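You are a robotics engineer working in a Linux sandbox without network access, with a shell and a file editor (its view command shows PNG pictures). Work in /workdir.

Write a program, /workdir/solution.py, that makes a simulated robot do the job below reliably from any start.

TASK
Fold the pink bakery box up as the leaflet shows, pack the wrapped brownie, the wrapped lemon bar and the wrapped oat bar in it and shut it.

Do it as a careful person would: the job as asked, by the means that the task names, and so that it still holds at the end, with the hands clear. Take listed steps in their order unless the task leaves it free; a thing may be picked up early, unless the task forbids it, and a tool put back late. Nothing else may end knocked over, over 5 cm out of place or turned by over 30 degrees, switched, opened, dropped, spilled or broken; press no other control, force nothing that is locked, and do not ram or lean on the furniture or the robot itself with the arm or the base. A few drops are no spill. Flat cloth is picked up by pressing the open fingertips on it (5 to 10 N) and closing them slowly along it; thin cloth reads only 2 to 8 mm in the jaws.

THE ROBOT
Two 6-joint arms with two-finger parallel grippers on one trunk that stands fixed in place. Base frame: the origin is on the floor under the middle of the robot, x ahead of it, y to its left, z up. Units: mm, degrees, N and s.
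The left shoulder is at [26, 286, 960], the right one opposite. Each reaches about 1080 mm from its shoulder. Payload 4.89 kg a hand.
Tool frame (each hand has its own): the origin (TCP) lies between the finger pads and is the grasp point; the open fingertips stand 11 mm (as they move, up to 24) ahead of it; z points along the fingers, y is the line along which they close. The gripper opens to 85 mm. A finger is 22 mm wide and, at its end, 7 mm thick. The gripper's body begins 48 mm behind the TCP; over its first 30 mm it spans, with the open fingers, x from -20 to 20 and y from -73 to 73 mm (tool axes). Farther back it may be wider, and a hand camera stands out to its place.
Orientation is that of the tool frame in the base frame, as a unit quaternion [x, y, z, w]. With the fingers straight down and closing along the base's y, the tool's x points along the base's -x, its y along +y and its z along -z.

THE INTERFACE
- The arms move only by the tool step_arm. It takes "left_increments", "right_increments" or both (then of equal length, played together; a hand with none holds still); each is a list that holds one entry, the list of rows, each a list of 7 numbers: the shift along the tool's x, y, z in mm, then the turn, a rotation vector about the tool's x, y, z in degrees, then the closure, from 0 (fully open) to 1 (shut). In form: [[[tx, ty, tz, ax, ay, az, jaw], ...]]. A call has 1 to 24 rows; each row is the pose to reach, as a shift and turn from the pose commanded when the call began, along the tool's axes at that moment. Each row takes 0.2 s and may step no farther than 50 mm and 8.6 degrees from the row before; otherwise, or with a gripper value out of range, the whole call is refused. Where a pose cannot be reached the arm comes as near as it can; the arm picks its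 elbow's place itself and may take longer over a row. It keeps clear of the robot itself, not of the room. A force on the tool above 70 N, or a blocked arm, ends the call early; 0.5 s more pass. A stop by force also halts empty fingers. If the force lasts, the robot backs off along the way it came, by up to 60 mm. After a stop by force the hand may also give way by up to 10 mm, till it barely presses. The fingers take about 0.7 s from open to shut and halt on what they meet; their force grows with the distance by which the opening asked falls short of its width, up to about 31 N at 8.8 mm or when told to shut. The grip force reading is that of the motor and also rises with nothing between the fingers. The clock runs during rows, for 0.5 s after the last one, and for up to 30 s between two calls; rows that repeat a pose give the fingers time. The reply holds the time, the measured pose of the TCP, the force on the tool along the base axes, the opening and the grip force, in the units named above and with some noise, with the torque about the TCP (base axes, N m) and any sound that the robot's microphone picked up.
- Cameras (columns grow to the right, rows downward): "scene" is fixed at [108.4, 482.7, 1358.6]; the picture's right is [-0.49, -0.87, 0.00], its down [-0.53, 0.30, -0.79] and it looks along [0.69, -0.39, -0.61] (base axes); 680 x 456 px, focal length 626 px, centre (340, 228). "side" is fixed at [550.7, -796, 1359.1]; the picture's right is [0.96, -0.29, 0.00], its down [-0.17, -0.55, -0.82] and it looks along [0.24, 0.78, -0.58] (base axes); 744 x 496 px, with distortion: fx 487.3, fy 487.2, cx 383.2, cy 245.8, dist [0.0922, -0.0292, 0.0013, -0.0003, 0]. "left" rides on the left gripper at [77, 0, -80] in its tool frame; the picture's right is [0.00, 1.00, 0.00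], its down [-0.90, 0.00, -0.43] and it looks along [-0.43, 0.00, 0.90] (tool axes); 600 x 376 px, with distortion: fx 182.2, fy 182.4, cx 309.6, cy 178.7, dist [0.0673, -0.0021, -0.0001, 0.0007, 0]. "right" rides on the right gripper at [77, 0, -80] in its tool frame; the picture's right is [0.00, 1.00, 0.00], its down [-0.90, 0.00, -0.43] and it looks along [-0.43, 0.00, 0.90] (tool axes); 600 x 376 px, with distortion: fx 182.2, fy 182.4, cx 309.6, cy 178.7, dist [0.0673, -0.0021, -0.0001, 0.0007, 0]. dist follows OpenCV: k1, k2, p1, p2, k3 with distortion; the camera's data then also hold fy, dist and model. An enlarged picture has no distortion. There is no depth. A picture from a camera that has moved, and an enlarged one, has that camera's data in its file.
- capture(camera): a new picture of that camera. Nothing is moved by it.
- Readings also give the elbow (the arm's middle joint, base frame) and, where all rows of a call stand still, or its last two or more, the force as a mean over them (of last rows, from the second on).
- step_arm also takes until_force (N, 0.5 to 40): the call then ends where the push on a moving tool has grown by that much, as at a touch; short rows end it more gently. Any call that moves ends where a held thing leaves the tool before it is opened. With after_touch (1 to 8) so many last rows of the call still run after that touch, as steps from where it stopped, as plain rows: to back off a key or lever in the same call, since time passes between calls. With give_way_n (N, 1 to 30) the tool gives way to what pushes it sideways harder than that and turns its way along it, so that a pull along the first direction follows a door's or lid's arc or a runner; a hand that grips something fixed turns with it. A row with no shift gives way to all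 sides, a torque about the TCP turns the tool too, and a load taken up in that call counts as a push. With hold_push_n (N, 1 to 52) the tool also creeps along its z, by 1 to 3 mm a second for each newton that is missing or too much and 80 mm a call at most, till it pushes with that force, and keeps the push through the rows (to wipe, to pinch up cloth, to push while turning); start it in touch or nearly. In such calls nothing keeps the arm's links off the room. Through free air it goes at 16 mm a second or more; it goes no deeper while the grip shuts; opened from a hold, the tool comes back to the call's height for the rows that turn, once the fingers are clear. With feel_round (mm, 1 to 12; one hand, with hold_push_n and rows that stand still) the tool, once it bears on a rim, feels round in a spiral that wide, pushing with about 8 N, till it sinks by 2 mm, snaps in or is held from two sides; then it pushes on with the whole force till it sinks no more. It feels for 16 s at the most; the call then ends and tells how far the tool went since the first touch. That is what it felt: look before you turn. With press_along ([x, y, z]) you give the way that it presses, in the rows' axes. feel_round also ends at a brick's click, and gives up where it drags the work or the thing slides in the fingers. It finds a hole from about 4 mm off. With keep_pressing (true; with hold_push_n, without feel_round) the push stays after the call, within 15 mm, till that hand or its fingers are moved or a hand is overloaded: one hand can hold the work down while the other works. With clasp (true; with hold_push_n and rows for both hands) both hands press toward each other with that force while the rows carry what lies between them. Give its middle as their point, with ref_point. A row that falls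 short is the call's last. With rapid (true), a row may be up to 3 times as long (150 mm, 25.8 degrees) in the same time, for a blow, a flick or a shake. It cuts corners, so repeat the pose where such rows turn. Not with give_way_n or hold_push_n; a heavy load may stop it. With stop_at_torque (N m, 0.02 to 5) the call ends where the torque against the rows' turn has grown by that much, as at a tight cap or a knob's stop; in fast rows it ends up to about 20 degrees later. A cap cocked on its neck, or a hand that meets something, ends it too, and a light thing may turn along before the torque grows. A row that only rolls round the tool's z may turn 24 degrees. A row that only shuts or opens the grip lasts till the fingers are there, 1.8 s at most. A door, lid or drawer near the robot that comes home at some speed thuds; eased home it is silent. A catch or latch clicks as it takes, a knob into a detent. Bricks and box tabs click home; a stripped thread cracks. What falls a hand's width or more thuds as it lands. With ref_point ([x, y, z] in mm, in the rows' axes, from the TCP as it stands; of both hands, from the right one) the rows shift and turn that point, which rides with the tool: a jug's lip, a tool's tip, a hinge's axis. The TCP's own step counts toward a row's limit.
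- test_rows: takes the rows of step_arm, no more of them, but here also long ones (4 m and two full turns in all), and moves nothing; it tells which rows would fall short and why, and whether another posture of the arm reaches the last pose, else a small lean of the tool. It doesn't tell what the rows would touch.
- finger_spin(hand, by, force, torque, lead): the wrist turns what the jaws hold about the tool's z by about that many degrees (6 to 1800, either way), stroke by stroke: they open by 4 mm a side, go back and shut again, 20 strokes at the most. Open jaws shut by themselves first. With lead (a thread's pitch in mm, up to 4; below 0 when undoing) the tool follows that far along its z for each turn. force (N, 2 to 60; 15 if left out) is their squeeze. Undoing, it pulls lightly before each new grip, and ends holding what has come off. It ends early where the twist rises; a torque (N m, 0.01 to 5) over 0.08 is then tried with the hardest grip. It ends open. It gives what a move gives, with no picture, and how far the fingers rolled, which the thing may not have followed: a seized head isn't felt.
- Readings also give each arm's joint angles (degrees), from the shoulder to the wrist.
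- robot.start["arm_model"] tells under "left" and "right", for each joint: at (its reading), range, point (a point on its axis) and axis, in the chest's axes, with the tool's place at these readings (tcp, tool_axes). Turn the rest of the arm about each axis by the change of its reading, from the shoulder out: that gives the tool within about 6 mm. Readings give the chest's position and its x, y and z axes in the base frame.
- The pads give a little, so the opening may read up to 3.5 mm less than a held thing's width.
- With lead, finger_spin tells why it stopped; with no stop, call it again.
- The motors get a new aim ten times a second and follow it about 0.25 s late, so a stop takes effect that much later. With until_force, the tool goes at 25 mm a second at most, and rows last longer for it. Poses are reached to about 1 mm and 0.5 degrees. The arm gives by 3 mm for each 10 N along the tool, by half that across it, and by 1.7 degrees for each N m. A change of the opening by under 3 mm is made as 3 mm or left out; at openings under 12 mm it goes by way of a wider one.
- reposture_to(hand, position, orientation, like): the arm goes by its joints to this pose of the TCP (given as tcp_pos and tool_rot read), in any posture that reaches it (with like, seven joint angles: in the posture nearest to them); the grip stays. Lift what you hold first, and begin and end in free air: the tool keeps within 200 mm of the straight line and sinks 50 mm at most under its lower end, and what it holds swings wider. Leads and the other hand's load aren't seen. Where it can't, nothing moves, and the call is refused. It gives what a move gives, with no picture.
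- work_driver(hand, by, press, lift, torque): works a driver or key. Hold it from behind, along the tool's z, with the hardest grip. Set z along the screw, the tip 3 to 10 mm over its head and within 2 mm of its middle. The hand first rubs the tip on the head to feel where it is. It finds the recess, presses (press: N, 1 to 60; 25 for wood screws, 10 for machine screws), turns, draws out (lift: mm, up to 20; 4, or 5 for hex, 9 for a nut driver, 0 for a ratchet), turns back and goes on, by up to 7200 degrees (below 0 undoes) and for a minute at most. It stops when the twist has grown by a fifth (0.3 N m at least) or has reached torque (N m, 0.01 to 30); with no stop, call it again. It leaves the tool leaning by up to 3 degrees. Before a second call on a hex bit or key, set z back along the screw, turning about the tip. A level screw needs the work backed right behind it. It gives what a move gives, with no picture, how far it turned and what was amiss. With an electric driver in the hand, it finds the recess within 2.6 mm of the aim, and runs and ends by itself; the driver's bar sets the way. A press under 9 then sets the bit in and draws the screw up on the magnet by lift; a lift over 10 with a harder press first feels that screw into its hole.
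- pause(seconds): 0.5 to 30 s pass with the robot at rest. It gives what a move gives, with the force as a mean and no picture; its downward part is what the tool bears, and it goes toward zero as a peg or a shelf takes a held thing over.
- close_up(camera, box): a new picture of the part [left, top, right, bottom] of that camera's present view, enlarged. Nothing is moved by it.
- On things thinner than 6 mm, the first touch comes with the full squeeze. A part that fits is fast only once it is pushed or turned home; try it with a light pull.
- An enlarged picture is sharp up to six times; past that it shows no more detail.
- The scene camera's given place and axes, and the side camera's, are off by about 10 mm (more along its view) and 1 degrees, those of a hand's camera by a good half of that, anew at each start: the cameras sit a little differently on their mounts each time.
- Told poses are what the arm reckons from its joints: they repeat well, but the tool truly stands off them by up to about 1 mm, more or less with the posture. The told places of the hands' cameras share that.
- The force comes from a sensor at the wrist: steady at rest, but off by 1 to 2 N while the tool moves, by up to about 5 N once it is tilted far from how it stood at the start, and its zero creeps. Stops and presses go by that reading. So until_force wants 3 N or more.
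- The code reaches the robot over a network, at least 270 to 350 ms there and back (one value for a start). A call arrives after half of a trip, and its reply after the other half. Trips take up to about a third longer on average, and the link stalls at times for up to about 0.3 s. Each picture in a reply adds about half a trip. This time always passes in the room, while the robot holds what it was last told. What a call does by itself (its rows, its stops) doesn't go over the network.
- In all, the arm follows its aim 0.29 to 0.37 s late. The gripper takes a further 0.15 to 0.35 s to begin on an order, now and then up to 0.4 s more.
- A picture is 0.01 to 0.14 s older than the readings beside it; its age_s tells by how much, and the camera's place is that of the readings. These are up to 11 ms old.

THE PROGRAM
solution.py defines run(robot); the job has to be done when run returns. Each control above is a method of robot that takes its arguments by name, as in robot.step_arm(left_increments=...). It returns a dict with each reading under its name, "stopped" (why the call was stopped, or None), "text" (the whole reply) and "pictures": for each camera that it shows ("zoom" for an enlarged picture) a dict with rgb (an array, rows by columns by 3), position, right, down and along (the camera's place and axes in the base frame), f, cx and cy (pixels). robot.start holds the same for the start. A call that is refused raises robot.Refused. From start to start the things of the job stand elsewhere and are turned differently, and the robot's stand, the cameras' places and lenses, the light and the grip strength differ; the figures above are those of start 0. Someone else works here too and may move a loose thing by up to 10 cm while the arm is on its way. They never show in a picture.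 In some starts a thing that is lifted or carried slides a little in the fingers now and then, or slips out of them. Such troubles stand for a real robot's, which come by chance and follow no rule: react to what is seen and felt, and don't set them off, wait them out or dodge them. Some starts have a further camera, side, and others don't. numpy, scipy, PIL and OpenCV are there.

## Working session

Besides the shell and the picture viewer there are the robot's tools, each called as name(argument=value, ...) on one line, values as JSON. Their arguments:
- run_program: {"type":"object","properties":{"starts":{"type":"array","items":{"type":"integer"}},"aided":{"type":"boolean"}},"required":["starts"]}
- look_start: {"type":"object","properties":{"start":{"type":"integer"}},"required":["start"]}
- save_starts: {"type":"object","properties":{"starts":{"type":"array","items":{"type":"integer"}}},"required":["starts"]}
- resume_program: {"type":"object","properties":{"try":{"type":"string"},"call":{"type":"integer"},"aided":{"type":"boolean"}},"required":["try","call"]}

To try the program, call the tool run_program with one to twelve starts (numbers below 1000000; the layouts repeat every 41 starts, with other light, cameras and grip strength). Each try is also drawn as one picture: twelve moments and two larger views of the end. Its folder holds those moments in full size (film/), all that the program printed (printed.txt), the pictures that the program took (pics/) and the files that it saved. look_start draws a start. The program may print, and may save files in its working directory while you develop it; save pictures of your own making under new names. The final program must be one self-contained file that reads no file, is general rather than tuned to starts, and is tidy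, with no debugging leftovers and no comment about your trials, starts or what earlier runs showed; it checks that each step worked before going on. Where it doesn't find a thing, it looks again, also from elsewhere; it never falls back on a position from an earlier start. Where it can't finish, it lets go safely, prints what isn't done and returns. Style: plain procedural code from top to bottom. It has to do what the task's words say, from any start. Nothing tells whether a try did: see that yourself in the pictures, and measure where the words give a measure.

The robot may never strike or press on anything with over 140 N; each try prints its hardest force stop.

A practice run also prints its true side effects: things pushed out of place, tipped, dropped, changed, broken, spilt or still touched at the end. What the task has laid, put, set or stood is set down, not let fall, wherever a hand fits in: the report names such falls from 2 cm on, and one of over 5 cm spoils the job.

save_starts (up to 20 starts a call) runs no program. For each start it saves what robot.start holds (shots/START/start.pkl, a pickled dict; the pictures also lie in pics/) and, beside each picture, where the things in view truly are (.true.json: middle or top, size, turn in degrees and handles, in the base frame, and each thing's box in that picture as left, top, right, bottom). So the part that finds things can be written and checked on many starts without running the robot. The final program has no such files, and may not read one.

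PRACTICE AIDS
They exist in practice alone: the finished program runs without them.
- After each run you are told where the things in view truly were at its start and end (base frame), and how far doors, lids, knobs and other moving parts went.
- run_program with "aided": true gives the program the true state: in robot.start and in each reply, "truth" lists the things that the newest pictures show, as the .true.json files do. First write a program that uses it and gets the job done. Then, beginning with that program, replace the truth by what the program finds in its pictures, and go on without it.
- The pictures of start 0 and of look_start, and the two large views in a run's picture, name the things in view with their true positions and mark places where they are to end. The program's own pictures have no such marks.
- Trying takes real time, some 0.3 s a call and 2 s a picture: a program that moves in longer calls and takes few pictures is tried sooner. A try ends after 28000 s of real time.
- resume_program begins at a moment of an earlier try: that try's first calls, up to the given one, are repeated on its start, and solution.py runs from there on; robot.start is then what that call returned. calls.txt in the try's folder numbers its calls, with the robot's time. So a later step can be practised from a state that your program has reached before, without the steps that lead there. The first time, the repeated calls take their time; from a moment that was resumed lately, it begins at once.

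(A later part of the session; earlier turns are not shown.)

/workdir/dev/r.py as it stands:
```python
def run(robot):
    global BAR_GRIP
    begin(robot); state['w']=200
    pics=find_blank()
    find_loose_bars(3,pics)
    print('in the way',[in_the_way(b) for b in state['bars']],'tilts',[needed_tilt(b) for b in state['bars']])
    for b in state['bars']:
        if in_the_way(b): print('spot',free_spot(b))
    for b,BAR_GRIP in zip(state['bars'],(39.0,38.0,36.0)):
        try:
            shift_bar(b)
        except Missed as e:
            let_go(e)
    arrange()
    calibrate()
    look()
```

```bash
cd /workdir; cat mk.sh; wc -l src/*; cat src/a_head.py src/b_see.py
```

```text
#!/bin/bash
# mk.sh dev : main + hook + dev/r.py ; mk.sh hook : main + hook ; mk.sh : main only
cd /workdir
case "$1" in
dev) cat src/[a-y]_*.py src/z_hook.py dev/r.py > solution.py;;
hook) cat src/[a-y]_*.py src/z_hook.py > solution.py;;
*) cat src/[a-y]_*.py > solution.py;;
esac
python3 -m py_compile solution.py
  134 src/a_head.py
  198 src/b_see.py
  183 src/c_move.py
  253 src/d_bars.py
   10 src/y_run.py
   78 src/z_hook.py
  856 total
"""Fold the pink bakery box, pack the three wrapped bars in it and shut it.

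Box coordinates: the origin is on the table under the middle of the base; u runs away
from the robot, v toward the lid, z up.  The "front" hand works at the front wall's end
of the blank, the "back" hand at the lid's end.  Units are mm, degrees and N.
"""
import cv2
import numpy as np
from scipy.spatial.transform import Rotation

HANDS = ('left', 'right')
X, Y, Z = np.eye(3)
U, V = X, Y
TABLE = 740.0
SIDES = {'near': -1, 'far': 1}
PLACE = ['x', 'y', 'heading']
STILL = (None, None, None)
BAR_GRIP = 38.0  # the opening that holds a 40 mm bar without denting it

state = {}  # the robot, the hands' roles and the poses last commanded
known = {}  # the box's place, its creases' angles and the errors of the cameras' mounts


class Missed(Exception):
    """A try at a step went wrong; look and try again."""


class Stuck(Exception):
    """The job cannot go on."""


# ---------------------------------------------------------------- geometry

def vec(*values):
    return np.array(values, float)


def unit(vector):
    return vector / np.linalg.norm(vector)


def turn(axis, degrees):
    return Rotation.from_rotvec(unit(axis) * np.radians(degrees)).as_matrix()


def bearing(degrees):
    return vec(np.cos(np.radians(degrees)), np.sin(np.radians(degrees)), 0)


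def wrap(degrees, period=360):
    return (degrees + period / 2) % period - period / 2


def box_place():
    return vec(*(known[name] for name in PLACE))


def box_frame(place=None):
    """The box's origin and axes.  They are mirrored where the lid lies to the right."""
    x, y, heading = box_place() if place is None else place
    along = bearing(heading)
    return vec(x, y, TABLE), np.column_stack([state['mirror'] * np.cross(along, Z), along, Z])


def to_world(points, place=None):
    origin, axes = box_frame(place)
    return origin + np.asarray(points, float) @ axes.T


def to_box(points, place=None):
    origin, axes = box_frame(place)
    return (np.asarray(points, float) - origin) @ axes


# ---------------------------------------------------------------- the blank

def panel(parent, crease, outward, corners):
    """A flat panel: its crease's middle, the way it sticks out and points round its rim."""
    rim = [np.linspace(a, b, max(2, int(np.hypot(*np.subtract(b, a)) / 7)), endpoint=False)
           for a, b in zip(corners, corners[1:] + corners[:1])]
    rim = np.vstack(rim)
    return {'parent': parent, 'crease': vec(*crease, 1.5), 'out': outward,
            'rim': np.column_stack([rim, np.full(len(rim), 1.5)])}


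def blank():
    def strip(parent, start, end, width, end_width):
        corners = [(-width, start), (width, start), (end_width, end), (-end_width, end)]
        return panel(parent, (0, start), np.sign(end - start) * V, corners)

    panels = {
        'base': strip(None, -86.6, 86.6, 91.4, 91.4),
        'front wall': strip('base', -86.6, -139.6, 93, 93),
        'wall top': strip('front wall', -139.6, -146.3, 89, 89),
        'inner wall': strip('wall top', -146.3, -197, 89, 86),
        'back wall': strip('base', 86.6, 139.6, 91.4, 91.4),
        'lid': strip('back wall', 139.6, 302.7, 87.1, 87.1),
        'flap': strip('lid', 302.7, 347, 82, 70),
    }
    side = [(91.4, -84.7), (144.7, -84.7), (144.7, 84.7), (91.4, 84.7)]
    ear = [(94.7, 83.2), (143, 83.2), (143, 125), (133, 144), (94.7, 144)]
    wing = [(87.1, 144), (96, 145.5), (106, 152), (116, 165), (131.5, 193), (131.5, 278),
            (87.1, 295)]
    for name, s in SIDES.items():
        panels[f'{name} side'] = panel('base', (s * 91.4, 0), s * U,
                                       [(s * u, v) for u, v in side])
        panels[f'{name} wing'] = panel('lid', (s * 87.1, 250), s * U,
                                       [(s * u, v) for u, v in wing])
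        for end, t in (('front', -1), ('back', 1)):
            panels[f'{name} {end} ear'] = panel(f'{name} side', (s * 91.4, t * 83.2), t * V,
                                                [(s * u, t * v) for u, v in ear])
    return panels


PANELS = blank()


def box_rims(eye=None):
    """Each panel's rim as the box is now folded; with an eye, that of the face it sees."""
    origin, axes = box_frame()
    placed, rims = {None: (axes, origin)}, []
    for name, part in PANELS.items():
        axes, origin = placed[part['parent']]
        if known[name]:
            fold = turn(np.cross(part['out'], Z), known[name])
            axes, origin = axes @ fold, origin + axes @ (part['crease'] - fold @ part['crease'])
        placed[name] = axes, origin
        rim = origin + part['rim'] @ axes.T
        if eye is not None:
            rim = rim + 1.5 * axes[:, 2] * np.sign((eye - rim[0]) @ axes[:, 2])
        rims.append(rim)
    return rims


# ---------------------------------------------------------------- seeing

def mount(hand):
    """The names of a hand camera's three shifts and three turns."""
    return [f'{hand} {kind} {axis}' for kind in ('shift', 'turn') for axis in 'xyz']


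def classify(pic, hand):
    """Add the wood's colour and a map: 1 for pink card, -1 for the rest, 0 for black fingers."""
    smooth = cv2.GaussianBlur(pic['rgb'].astype(np.float32), (0, 0), 1.0)
    red, green, blue = np.moveaxis(np.log(smooth + 8), 2, 0)
    magenta, warmth, lit = red + blue - 2 * green, red - blue, smooth[..., 0] > 45
    wood = lit & (warmth >= np.percentile(warmth[lit], 75))
    colour = np.median(smooth[wood], axis=0)
    black = (smooth[..., 0] < 0.36 * colour[0]).astype(np.uint8)
    black = cv2.dilate(cv2.erode(black, np.ones((7, 7))), np.ones((13, 13)))
    pink = np.where(magenta > np.median(magenta[wood]) + 0.11, 1, -1) * (black == 0)
    return dict(pic, hand=hand, smooth=smooth, wood=colour, pink=pink.astype(np.float32))


def capture(hand):
    return classify(state['robot'].capture(camera=hand)['pictures'][hand], hand)


def camera(pic):
    """A picture's place and axes, corrected for its camera's mount."""
    error = vec(*(known[name] for name in mount(pic['hand'])))
    axes = np.column_stack([pic['right'], pic['down'], pic['along']])
    return (pic['position'] + axes @ error[:3],
            axes @ Rotation.from_rotvec(np.radians(error[3:])).as_matrix())


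def project(pic, points):
    eye, axes = camera(pic)
    seen = (points - eye) @ axes
    x, y = np.moveaxis(seen[..., :2] / np.maximum(seen[..., 2:], 1), -1, 0)
    k1, k2, p1, p2, k3 = pic.get('dist', np.zeros(5))
    r2 = np.minimum(x * x + y * y, 6)
    gain = 1 + r2 * (k1 + r2 * (k2 + r2 * k3))
    x, y = (x * gain + 2 * p1 * x * y + p2 * (r2 + 2 * x * x),
            y * gain + 2 * p2 * x * y + p1 * (r2 + 2 * y * y))
    pixels = np.stack([pic['f'] * x + pic['cx'], pic.get('fy', pic['f']) * y + pic['cy']], -1)
    return np.clip(pixels - 0.5, -3000, 3000)


def sample(image, pixels):
    return cv2.remap(image, pixels.astype(np.float32), None, cv2.INTER_LINEAR)


def grid(middle, half_x, half_y, step, height):
    """Points of a level plane: x grows with the column, y with the row."""
    x, y = np.meshgrid(np.arange(-half_x, half_x + 1, step), np.arange(-half_y, half_y + 1, step))
    return np.dstack([middle[0] + x, middle[1] + y, np.full(x.shape, TABLE + height)])


def filled(outlines, shape):
    mask = np.zeros(shape, np.float32)
    for outline in outlines:
        cv2.fillPoly(mask, [np.round(outline * 8).astype(np.int32)], 1, shift=3)
    return mask


def box_outlines(pic):
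    rims = box_rims(camera(pic)[0])
    return np.split(project(pic, np.vstack(rims)), np.cumsum([len(rim) for rim in rims])[:-1])


def search_box(pics, headings):
    """Place the box roughly: slide its shadow, cast from the camera, over the pink seen."""
    step, half = 5, 90
    plane = grid((750, 0), 300 + step * half, 450 + step * half, step, 3)
    seen = sum(sample(pic['pink'], project(pic, plane)) for pic in pics)
    eye, best = camera(pics[0])[0], (-np.inf,)
    for known['heading'] in headings:
        shadows = [eye + (rim - eye) * (eye[2] - TABLE - 3) / (eye[2] - rim[:, 2:])
                   for rim in box_rims()]
        shape = filled([(s[:, :2] - box_place()[:2]) / step + half for s in shadows],
                       (2 * half + 1, 2 * half + 1))
        pattern = 2 * shape - cv2.dilate(shape, np.ones((7, 7)))
        _, score, _, (col, row) = cv2.minMaxLoc(cv2.matchTemplate(seen, pattern, cv2.TM_CCORR))
        best = max(best, (score, *plane[row + half, col + half, :2], known['heading']))
    known.update(zip(PLACE, best[1:]))


def search_crease(pic, name):
    """Take the angle of a crease at which the box covers most pink and least else."""
    expected, best = known[name], (-np.inf,)
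    for known[name] in range(0, 121, 4):
        cover = (filled(box_outlines(pic), pic['pink'].shape) * pic['pink']).sum()
        best = max(best, (cover - 0.5 * abs(known[name] - expected), known[name]))
    known[name] = best[1]


def match_edges(pic, reach):
    """Pair points of the box's silhouette with the card's edge within `reach` pixels."""
    outlines = box_outlines(pic)
    normals = []
    for outline in outlines:
        along = np.roll(outline, -1, 0) - np.roll(outline, 1, 0)
        outward = np.sign(cv2.contourArea(outline.astype(np.float32), True))
        normals.append(outward * along[:, ::-1] * (1, -1))
    points, normals = np.vstack(outlines), np.vstack(normals)
    normals /= np.linalg.norm(normals, axis=1, keepdims=True) + 1e-9
    offsets = np.arange(-reach - 3, reach + 3.1, 0.5)
    lines = points[:, None] + offsets[:, None] * normals[:, None]
    model = sample(filled(outlines, pic['pink'].shape), lines)
    pink, colour = sample(pic['pink'], lines), sample(pic['smooth'], lines)
    visible = ((model[:, (offsets >= 1.5) & (offsets <= 5)].max(1) == 0)
               & (model[:, offsets == -2.5][:, 0] > 0.9)
               & (np.abs(pink[:, np.abs(offsets) <= 4]).max(1) > 0.9)
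               & ((pink[:, np.abs(offsets) <= 4] == 0).sum(1) == 0))
    index, edges = [], []
    for i in np.flatnonzero(visible):
        drop = np.convolve(pink[i], [-1] * 6 + [0] + [1] * 6, 'valid') / 12
        k = np.argmax(drop - 0.01 * np.abs(offsets[6:-6]))
        if drop[k] > 0.6:
            run = colour[i, k:k + 13] - colour[i, k + 12]
            share = np.clip(run @ run[0] / (run[0] @ run[0] + 1e-9), 0, 1)
            index.append(i)
            edges.append(points[i] + normals[i] * (offsets[k] + 0.5 * share.sum() - 0.25))
    return index, np.reshape(edges, (-1, 2)), normals[index], visible.sum()


def fit_box(pics, names):
    """Fit the named values to the card's edges; give the share of the silhouette that agrees."""
    def misfit():
        return np.concatenate([((np.vstack(box_outlines(pic))[index] - edges) * normals).sum(1)
                               for pic, (index, edges, normals, _) in zip(pics, matches)])

    spread = vec(*(0.5 if ' turn ' in name else 5 if ' shift ' in name else 10 for name in names))
    start = vec(*(known[name] for name in names))
    for reach in (10, 7, 5, 3, 3, 3):
        matches = [match_edges(pic, reach) for pic in pics]
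        errors, slopes = misfit(), []
        for name in names:
            known[name] += 0.05
            slopes.append((misfit() - errors) / 0.05)
            known[name] -= 0.05
        slopes, now = np.array(slopes), vec(*(known[name] for name in names))
        weighted = slopes / (1 + (errors * 4 / reach) ** 2)
        change = np.linalg.solve(weighted @ slopes.T + np.diag(4 / spread ** 2),
                                 weighted @ errors + 4 * (now - start) / spread ** 2)
        known.update(zip(names, now - change))
    return (np.abs(misfit()) < 1.5).sum() / max(40, sum(match[3] for match in matches))


def bar_corners(bar, margin=0):
    along, across = bearing(bar[2]) * (50 + margin), bearing(bar[2] + 90) * (20 + margin)
    return vec(bar[0], bar[1], TABLE) + [along + across, along - across, -along - across,
                                         across - along]


def match_bar(barlike, bright, step):
    """The best place of a bar in a square of the top view: score, shift in x and y, heading."""
    half, best = 72 // step, (-np.inf,)
    size = (2 * half + 1, 2 * half + 1)
    band = cv2.circle(np.zeros(size, np.float32), (half, half), 17 // step, 1, -1)
    on_band = cv2.matchTemplate(bright, band / band.sum(), cv2.TM_CCORR)
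    for heading in range(0, 180, 2):
        inner, outer = (filled([bar_corners((0, 0, heading), margin)[:, :2] / step + half], size)
                        for margin in (-1, 12))
        pattern = inner / inner.sum() - (outer - inner) / (outer - inner).sum()
        scores = cv2.matchTemplate(barlike, pattern, cv2.TM_CCORR) * on_band
        _, score, _, spot = cv2.minMaxLoc(scores)
        best = max(best, (score, *((np.array(spot) - len(scores) // 2) * step), heading))
    return best


def find_bars(pic, middle, half_x, half_y):
    """The bars (x, y, heading) on the wood: bright patches that are part of a bar's shape."""
    step, edge = 2, 50
    plane = grid(middle, half_x + step * edge, half_y + step * edge, step, 14)
    pixels = project(pic, plane)
    colour, pink = sample(pic['smooth'], pixels), sample(pic['pink'], pixels)
    shade = np.log((colour + 8) / (pic['wood'] + 8))
    wood = (pink < 0) & (shade[..., 2] - shade[..., 0] < 0.42)
    ground = np.where(wood[..., None], colour, pic['wood']).astype(np.uint8)
    shade = np.log((colour + 8) / (cv2.medianBlur(ground, 75) + 8.0))
    bright = ((pink < 0) & (shade[..., 1] > 0.35)).astype(np.uint8)
    barlike = (pink < 0) * np.clip(np.maximum(shade[..., 1] / 0.5,
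                                              (shade[..., 2] - shade[..., 0]) / 0.2), 0, 1)
    _, _, stats, middles = cv2.connectedComponentsWithStats(
        cv2.morphologyEx(bright, cv2.MORPH_OPEN, np.ones((5, 5))))
    bars = []
    for area, (col, row) in zip(stats[1:, 4] * step ** 2, middles[1:].round().astype(int)):
        inside = edge <= row < len(plane) - edge and edge <= col < plane.shape[1] - edge
        if inside and 700 < area < 9000:
            near = np.s_[row - edge:row + edge + 1, col - edge:col + edge + 1]
            score, dx, dy, heading = match_bar(barlike[near].astype(np.float32),
                                               bright[near].astype(np.float32), step)
            bar = vec(plane[row, col, 0] + dx, plane[row, col, 1] + dy, heading)
            inner, outer = (filled([(bar_corners(bar, margin) - plane[0, 0])[:, :2] / step],
                                   wood.shape) for margin in (10, 26))
            if score > 0.35 and (wood | (pink > 0))[outer > inner].mean() > 0.75:
                bars.append(bar)
    return bars
```

```bash
cd /workdir; cat src/c_move.py src/d_bars.py src/y_run.py
```

```text
# ---------------------------------------------------------------- moving
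# A pose is (place of the TCP, the tool's axes, opening); None keeps what is commanded.

def other(hand):
    return HANDS[hand == 'left']


def own(hand):
    """The direction, in box axes, of the end of the blank at which this hand works."""
    return -V if hand == state['front'] else V


def shoulder(hand):
    """Where the arm's first axis meets the plane of the table."""
    point = vec(*state['robot'].start['arm_model'][hand]['point'][0])
    return vec(*(point + state['robot'].start['chest position'])[:2], TABLE)


def lean(toward, degrees):
    """The direction of fingers that point down from a wrist that leans `toward`."""
    return -Z * np.cos(np.radians(degrees)) - unit(toward) * np.sin(np.radians(degrees))


def tip_length(gap):
    """How far the fingertips stand ahead of the TCP."""
    return np.sqrt(57.1 ** 2 - (gap / 2 - 5.5) ** 2) - 32.2


def world_pose(tip, pointing, camera_side, gap):
    x = unit(camera_side - pointing * (camera_side @ pointing))
    axes = np.column_stack([x, np.cross(pointing, x), pointing])
    return tip - pointing * tip_length(gap), axes, gap


def pose(tip, pointing, camera_side, gap, pad=None):
    """A pose in box axes.  `tip` lies between the fingertips, or on the one that faces `pad`."""
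    axes = box_frame()[1]
    place, tool, _ = world_pose(to_world(tip), axes @ pointing, axes @ camera_side, gap)
    if pad is not None:
        place = place + tool[:, 1] * np.sign(tool[:, 1] @ axes @ pad) * gap / 2
    return place, tool, gap


def shifted(start, shift):
    return start[0] + shift, start[1], start[2]


def measured(hand):
    readings = state['readings']
    return (vec(*readings[hand + '_tcp_pos']),
            Rotation.from_quat(readings[hand + '_tool_rot']).as_matrix(), state[hand][2])


def tip_of(hand):
    place, tool, gap = measured(hand)
    return to_box(place + tool[:, 2] * tip_length(gap))


def force_on(hand):
    return vec(*state['readings'][hand + '_contact_force']) @ box_frame()[1]


def gap_of(hand):
    return state['readings'][hand + '_finger_gap']


def twist(start, end):
    return Rotation.from_matrix(start[1].T @ end[1]).as_rotvec(degrees=True)


def spaced(paths, mm, deg):
    """Cut the hands' paths into equally many rows of at most `mm` and `deg`."""
    rows = {hand: [state[hand]] for hand in paths}
    for i in range(max(map(len, paths.values()))):
        legs = {}
        for hand, path in paths.items():
            start, end = rows[hand][-1], path[min(i, len(path) - 1)]
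            legs[hand] = start, [a if b is None else b for a, b in zip(start, end)]
        count = max(max(np.linalg.norm(b[0] - a[0]) / mm, np.linalg.norm(twist(a, b)) / deg)
                    for a, b in legs.values())
        count = max(1, int(np.ceil(count - 1e-6)))
        for hand, (a, b) in legs.items():
            for share in np.arange(1, count + 1) / count:
                part = Rotation.from_rotvec(twist(a, b) * share, degrees=True).as_matrix()
                rows[hand].append((a[0] + (b[0] - a[0]) * share, a[1] @ part, b[2]))
    return {hand: poses[1:] for hand, poses in rows.items()}


def note(reply):
    state['readings'].update(reply)
    state['clicks'] += reply['text'].count('click')
    return reply


def move(paths, mm=40, deg=8, **options):
    """Play the hands' paths together.  True if a touch that was asked for ended them."""
    rows = spaced(paths, mm, deg)
    while all(rows.values()):
        call = {hand: poses[:24] for hand, poses in rows.items()}
        increments = {
            hand + '_increments': [[[*((p[0] - state[hand][0]) @ state[hand][1]).tolist(),
                                     *twist(state[hand], p).tolist(),
                                     float(np.clip(1 - p[2] / 85, 0, 1))] for p in poses]]
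            for hand, poses in call.items()}
        reply = note(state['robot'].step_arm(**increments, **options))
        short = 'out of reach' in reply['text'] or 'approached' in reply['text']
        for hand, poses in call.items():
            state[hand] = poses[-1]
            if reply['stopped'] or short or 'hold_push_n' in options:
                state[hand] = measured(hand)
        if short:
            raise Missed('a pose is out of reach')
        if not reply['stopped']:
            rows = {hand: poses[24:] for hand, poses in rows.items()}
        elif 'as was asked' in reply['text']:
            return True
        elif 'left the tool' in reply['text'] and not state['carrying']:
            # Fingers that leave the card they pressed on count as having lost a load.
            left = [sum(np.linalg.norm(call[h][i][0] - state[h][0])
                        + np.linalg.norm(twist(state[h], call[h][i])) for h in call)
                    for i in range(min(map(len, call.values())))]
            rows = spaced({hand: rows[hand][np.argmin(left):] for hand in rows}, mm, deg)
        else:
            raise Missed(f"a move was stopped ({reply['stopped']})")
    return False


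def pause(seconds):
    note(state['robot'].pause(seconds=seconds))


def press(paths, force, **options):
    """Play paths while the hands push straight down with this force."""
    state['pressing'].update(paths)
    down = -Z @ state[next(iter(paths))][1]
    move(paths, hold_push_n=force, press_along=down.tolist(), **options)


def release(hands):
    """Lift the hands that were pressing, and learn where their commands now stand."""
    hands = [hand for hand in hands if hand in state['pressing']]
    if hands:
        move({hand: [shifted(state[hand], 45 * Z)] for hand in hands})
        state.update({hand: measured(hand) for hand in hands})
        state['pressing'].difference_update(hands)


def camera_bearing(tool):
    """Where the hand's camera stands round the wrist; 0 is toward the robot."""
    return np.degrees(np.arctan2(-tool[1, 0], -tool[0, 0]))


def travel(goals, height=None):
    """Go up, across and down.  The cameras turn by way of the robot's side, as the wrists must."""
    release(goals)
    height = height or max(TABLE + 110, np.vstack(box_rims())[:, 2].max() + 55)
    paths = {}
    for hand, goal in goals.items():
        up, over = (shifted(p, Z * max(0, height - p[0][2])) for p in (state[hand], goal))
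        a, b = camera_bearing(up[1]), camera_bearing(over[1])
        halfway = up[1] @ Rotation.from_rotvec(twist(up, over) / 2, degrees=True).as_matrix()
        if abs(a - b) > 100:
            halfway = turn(Z, (a + b) / 2) @ world_pose(Z, -Z, -X, 0)[1]
        paths[hand] = [up, ((up[0] + over[0]) / 2, halfway, goal[2]), over, goal]
    move(paths)


def aside(hand, distance):
    """A pose above the hand's own end of the work, out of the other one's way."""
    side = 1 if hand == 'left' else -1
    return world_pose(vec(660, known['y'] + side * distance, TABLE + 210), -Z, side * Y, 45)


def hold_down(hand, u, v, z=3, tilt=30, force=35):
    """Pin the card with open fingertips until this hand is next moved."""
    at = lambda above: pose((u, v, z + above), lean(own(hand), tilt), own(hand), 45)
    travel({hand: at(17), other(hand): aside(other(hand), max(120, 190 - v * own(hand)[1]))})
    move({hand: [at(5)]}, mm=6)
    press({hand: [STILL] * 6}, force, keep_pressing=True)
    if abs(tip_of(hand)[2] - z - 4) > 7:
        raise Missed('the holding hand did not come down on the card')


# ---------------------------------------------------------------- finding the things

def survey(attempt=0):
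    """A picture of each half of the table; later attempts are taken from other places."""
    x, y = ((590, 330), (620, 430), (560, 230))[attempt % 3]
    travel({hand: world_pose(vec(x, side * y, TABLE + 370), lean(-X, 22), -X, 85)
            for hand, side in zip(HANDS, (1, -1))})
    return [capture(hand) for hand in HANDS]


def find_blank():
    """Find the flat blank and give the hands their roles."""
    for attempt in range(3):
        pics = survey(attempt)
        search_box(pics, range(-180, 180, 3))
        fits = []
        for heading in known['heading'] + vec(0, 180):
            known.update(dict.fromkeys(mount('left') + mount('right'), 0.0))
            search_box(pics, heading + np.arange(-6, 7, 2))
            fits.append((fit_box(pics, PLACE + mount('left') + mount('right')), dict(known)))
        agreement, values = max(fits, key=lambda fit: fit[0])
        known.update(values)
        if agreement > 0.7:
            state['mirror'] = 1 if bearing(known['heading'])[1] > 0 else -1
            state['back'], state['front'] = HANDS[::state['mirror']]
            return pics
    raise Stuck('the flat box was not found')


def find_loose_bars(count, pics=None):
    """Find this many bars on the table, looking from elsewhere while some are missing."""
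    bars = []
    for attempt in range(3):
        pics = pics if pics and not attempt else survey(attempt)
        for pic, side in zip(pics, (1, -1)):
            for bar in find_bars(pic, (820, side * 340), 300, 350):
                in_box = np.abs(to_box(bar_corners(bar).mean(0))).max() < 100
                if not in_box and all(np.linalg.norm((bar - b)[:2]) > 35 for b in bars):
                    bars.append(bar)
        if len(bars) >= count:
            state['bars'], state['survey'] = bars, pics
            return
    raise Stuck(f'only {len(bars)} of {count} bars were found on the table')


def view(v, camera_bearing=0, height=260):
    """A pose of the front hand from which its camera looks down on the box."""
    side = turn(Z, camera_bearing) @ -X
    place = to_world((0, v, height)) - 20 * side
    return world_pose(np.minimum(place, (760, np.inf, np.inf)), -Z, side, 85)


def look(creases=()):
    """Find the box again and measure these creases."""
    front, back = state['front'], state['back']
    for v, height in ((50, 250), (0, 340), (120, 300)):
        travel({front: view(v, 0, height), back: aside(back, 470)})
        pic, before = capture(front), dict(known)
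        search_box([pic], known['heading'] + np.arange(-36, 37, 3))
        fit_box([pic], PLACE)
        for name in creases:
            search_crease(pic, name)
        if fit_box([pic], PLACE + list(creases)) > 0.65:
            return pic
        known.update(before)
    raise Stuck('the box was not recognised')


def calibrate():
    """Learn the front camera's mount from pictures of the flat blank with the wrist turned."""
    front, pics = state['front'], []
    for v, angle in ((150, -80), (50, 0), (-30, 80)):
        travel({front: view(v, angle * state['mirror'], 250)})
        pics.append(capture(front))
    for _ in range(2):
        agreement = fit_box(pics, PLACE + mount(front))
    if agreement < 0.7:
        raise Missed('the pictures of the blank do not agree')


# ---------------------------------------------------------------- handling the bars

def hand_for(bar):
    return HANDS[int(bar[1] < 0)]


def bar_grip(bar, tilt=0):
    """The open hand round a bar's middle, leaning along the bar toward its own shoulder."""
    along = bearing(bar[2])
    inward = along * np.sign(along @ (shoulder(hand_for(bar)) - vec(*bar[:2], TABLE)))
    tip = vec(*bar[:2], TABLE + 5 + 11 * np.sin(np.radians(tilt)))
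    return world_pose(tip, lean(inward, tilt), -along * np.sign(along[0]), BAR_GRIP)


def needed_tilt(bar):
    """The least lean at which the arm reaches a bar."""
    def stretch(tilt):
        place, tool, _ = bar_grip(bar, tilt)
        return np.linalg.norm((place - 220 * tool[:, 2] - shoulder(hand_for(bar)))[:2])

    tilts = (0, 10, 20, 30)
    return next((tilt for tilt in tilts if stretch(tilt) < 905), min(tilts, key=stretch))


def pick_up(bar):
    """Look at a bar from close by, grip it lightly and lift it.  Gives the hand and the grip."""
    hand, tilt = hand_for(bar), needed_tilt(bar)
    for _ in range(3):
        place, tool, _ = bar_grip(bar, tilt)
        travel({hand: (place + 115 * Z, tool, 85), other(hand): aside(other(hand), 330)})
        seen = find_bars(capture(hand), bar, 130, 130)
        if not seen:
            break
        nearest = min(seen, key=lambda b: np.linalg.norm((b - bar)[:2]))
        moved = np.linalg.norm((nearest - bar)[:2]) > 25 or abs(wrap(nearest - bar, 180)[2]) > 25
        bar[:] = nearest
        tilt = needed_tilt(bar)
        if moved:
            continue
        place, tool, _ = grip = bar_grip(bar, tilt)
        move({hand: [(place + 60 * Z, tool, 64), (place + 22 * Z, tool, 64)]}, mm=25)
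        if move({hand: [(place + 2 * Z, tool, 64)]}, mm=4, until_force=4):
            break
        move({hand: [(place, tool, 48)] * 3 + [grip] * 4})
        state['carrying'] = hand
        move({hand: [shifted(grip, 20 * Z)] * 3}, mm=7)
        if not holds_bar(hand):
            break
        return hand, grip
    raise Missed('a bar was not picked up')


def holds_bar(hand):
    return gap_of(hand) > BAR_GRIP + 0.4


def put_down(hand, goal, opening, height=None):
    """Carry the held bar over, lower it until it rests and let go."""
    travel({hand: shifted(goal, 70 * Z)}, height)
    if not holds_bar(hand):
        raise Missed('a bar slipped out of the fingers')
    move({hand: [shifted(goal, 22 * Z)]}, mm=15)
    move({hand: [goal]}, mm=3, until_force=4)
    move({hand: [(None, None, opening)] * 4})
    state['carrying'] = None
    move({hand: [shifted(state[hand], 75 * Z)]}, mm=25)


# ---------------------------------------------------------------- making room

def work_place():
    """Where the box must lie for both arms to reach every panel."""
    return vec(700, -105 * state['mirror'], 90 * state['mirror'])


def way_to_work_place(count):
    change = work_place() - box_place()
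    return box_place() + np.outer(np.linspace(0, 1, count), (*change[:2], wrap(change[2])))


def in_the_way(bar):
    """Would the sliding blank, or the fingers that fold it, touch a bar that lies here?"""
    corners = bar_corners(bar)
    points = np.vstack([np.linspace(corners[i - 1], corners[i], 6) for i in range(4)])
    for place, margin in zip(way_to_work_place(9), (-99, 10, 15, 20, 20, 20, 20, 20, 38)):
        u, v, _ = to_box(points, place).T
        for half_width, start, end in ((145, -144, 295), (93, -199, 347)):
            if ((abs(u) < half_width + margin) & (v > start - margin) & (v < end + margin)).any():
                return True
    return False


def free_spot(bar):
    """The nearest bare wood within easy reach where a bar is out of the way."""
    hand, step = hand_for(bar), 5
    plane = grid((780, np.sign(bar[1]) * 420), 280, 330, step, 0)
    pic = state['survey'][HANDS.index(hand)]
    pixels = project(pic, plane)
    shade = np.log((sample(pic['smooth'], pixels) + 8) / (pic['wood'] + 8))
    table = (sample(pic['pink'], pixels) != 0) & (shade[..., 2] - shade[..., 0] < 0.42)
    table |= np.linalg.norm(plane[..., :2] - bar[:2], axis=2) < 62
    table = cv2.morphologyEx(table.astype(np.uint8), cv2.MORPH_CLOSE, np.ones((5, 5)))
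    room = cv2.distanceTransform(np.pad(table, 1), cv2.DIST_L2, 5)[1:-1, 1:-1] * step
    spots = plane[(room > 75) & (np.linalg.norm(plane - shoulder(hand), axis=2) < 880)][:, :2]
    for spot in spots[np.argsort(np.linalg.norm(spots - bar[:2], axis=1))]:
        spot = vec(*spot, bar[2])
        apart = all(np.linalg.norm((spot - b)[:2]) > 125 for b in state['bars'] if b is not bar)
        if apart and not any(in_the_way(spot + (0, dy, 0)) for dy in (-12, 12)):
            return spot
    raise Stuck('there is no free spot for a bar')


def shift_bar(bar):
    """Put a bar on a free spot."""
    hand, grip = pick_up(bar)
    spot = free_spot(bar)
    put_down(hand, shifted(grip, (spot - bar) * (1, 1, 0)), 64, TABLE + 90)
    bar[:] = spot


def clear_bars():
    for _ in range(8):
        blocking = [bar for bar in state['bars'] if in_the_way(bar)]
        if not blocking:
            return
        try:
            shift_bar(max(blocking, key=lambda bar: abs(bar[1])))
        except Missed as reason:
            let_go(reason)
            find_loose_bars(3)
    raise Stuck('the bars could not be moved out of the way')


def slide_box():
    """Press on the base and on the lid and slide the box to the work place."""
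    starts = {}
    for hand, v in ((state['front'], -20), (state['back'], 215)):
        spot = to_world((0, v, 9))
        inward = unit(shoulder(hand) - spot * (1, 1, 0) - TABLE * Z)
        starts[hand] = world_pose(spot, lean(inward, 15), inward, 60)
    travel({hand: shifted(start, 14 * Z) for hand, start in starts.items()})
    move({hand: [start] for hand, start in starts.items()}, mm=6)
    press({hand: [STILL] * 5 for hand in starts}, 15)
    way = way_to_work_place(6)
    press({hand: [(to_world(to_box(state[hand][0]), place),
                   turn(Z, place[2] - known['heading']) @ state[hand][1], None) for place in way]
           for hand in starts}, 15, mm=8, deg=2.5)
    known.update(zip(PLACE, way[-1]))


def arrange():
    """Bring the box to the work place if it is not there, with the bars out of its way."""
    for _ in range(6):
        if (np.abs(wrap(box_place() - work_place(), vec(1e4, 1e4, 360))) < (18, 20, 4)).all():
            return
        clear_bars()
        slide_box()
        look()
    raise Stuck('the box could not be slid within reach of both arms')


def let_go(reason):
    """After a miss: set down what is carried, open the hands and lift them."""
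    print(f'{reason}.')
    hand, state['carrying'] = state['carrying'], None
    if hand and holds_bar(hand):
        move({hand: [shifted(state[hand], Z * (TABLE + 25 - state[hand][0][2]))]},
             mm=5, until_force=4)
    release(HANDS)
    move({h: [(None, None, max(state[h][2], 48))] * 4 + [shifted(state[h], 60 * Z)[:2] + (None,)]
          for h in HANDS}, mm=20)


# ---------------------------------------------------------------- the job

def begin(robot):
    state.update(robot=robot, readings=dict(robot.start), mirror=1, clicks=0, carrying=None,
                 pressing=set())
    known.update(dict.fromkeys([*PANELS, *mount('left'), *mount('right')], 0.0))
    known.update(zip(PLACE, work_place()))
    for hand in HANDS:
        state[hand] = None, None, gap_of(hand)
        state[hand] = measured(hand)
```

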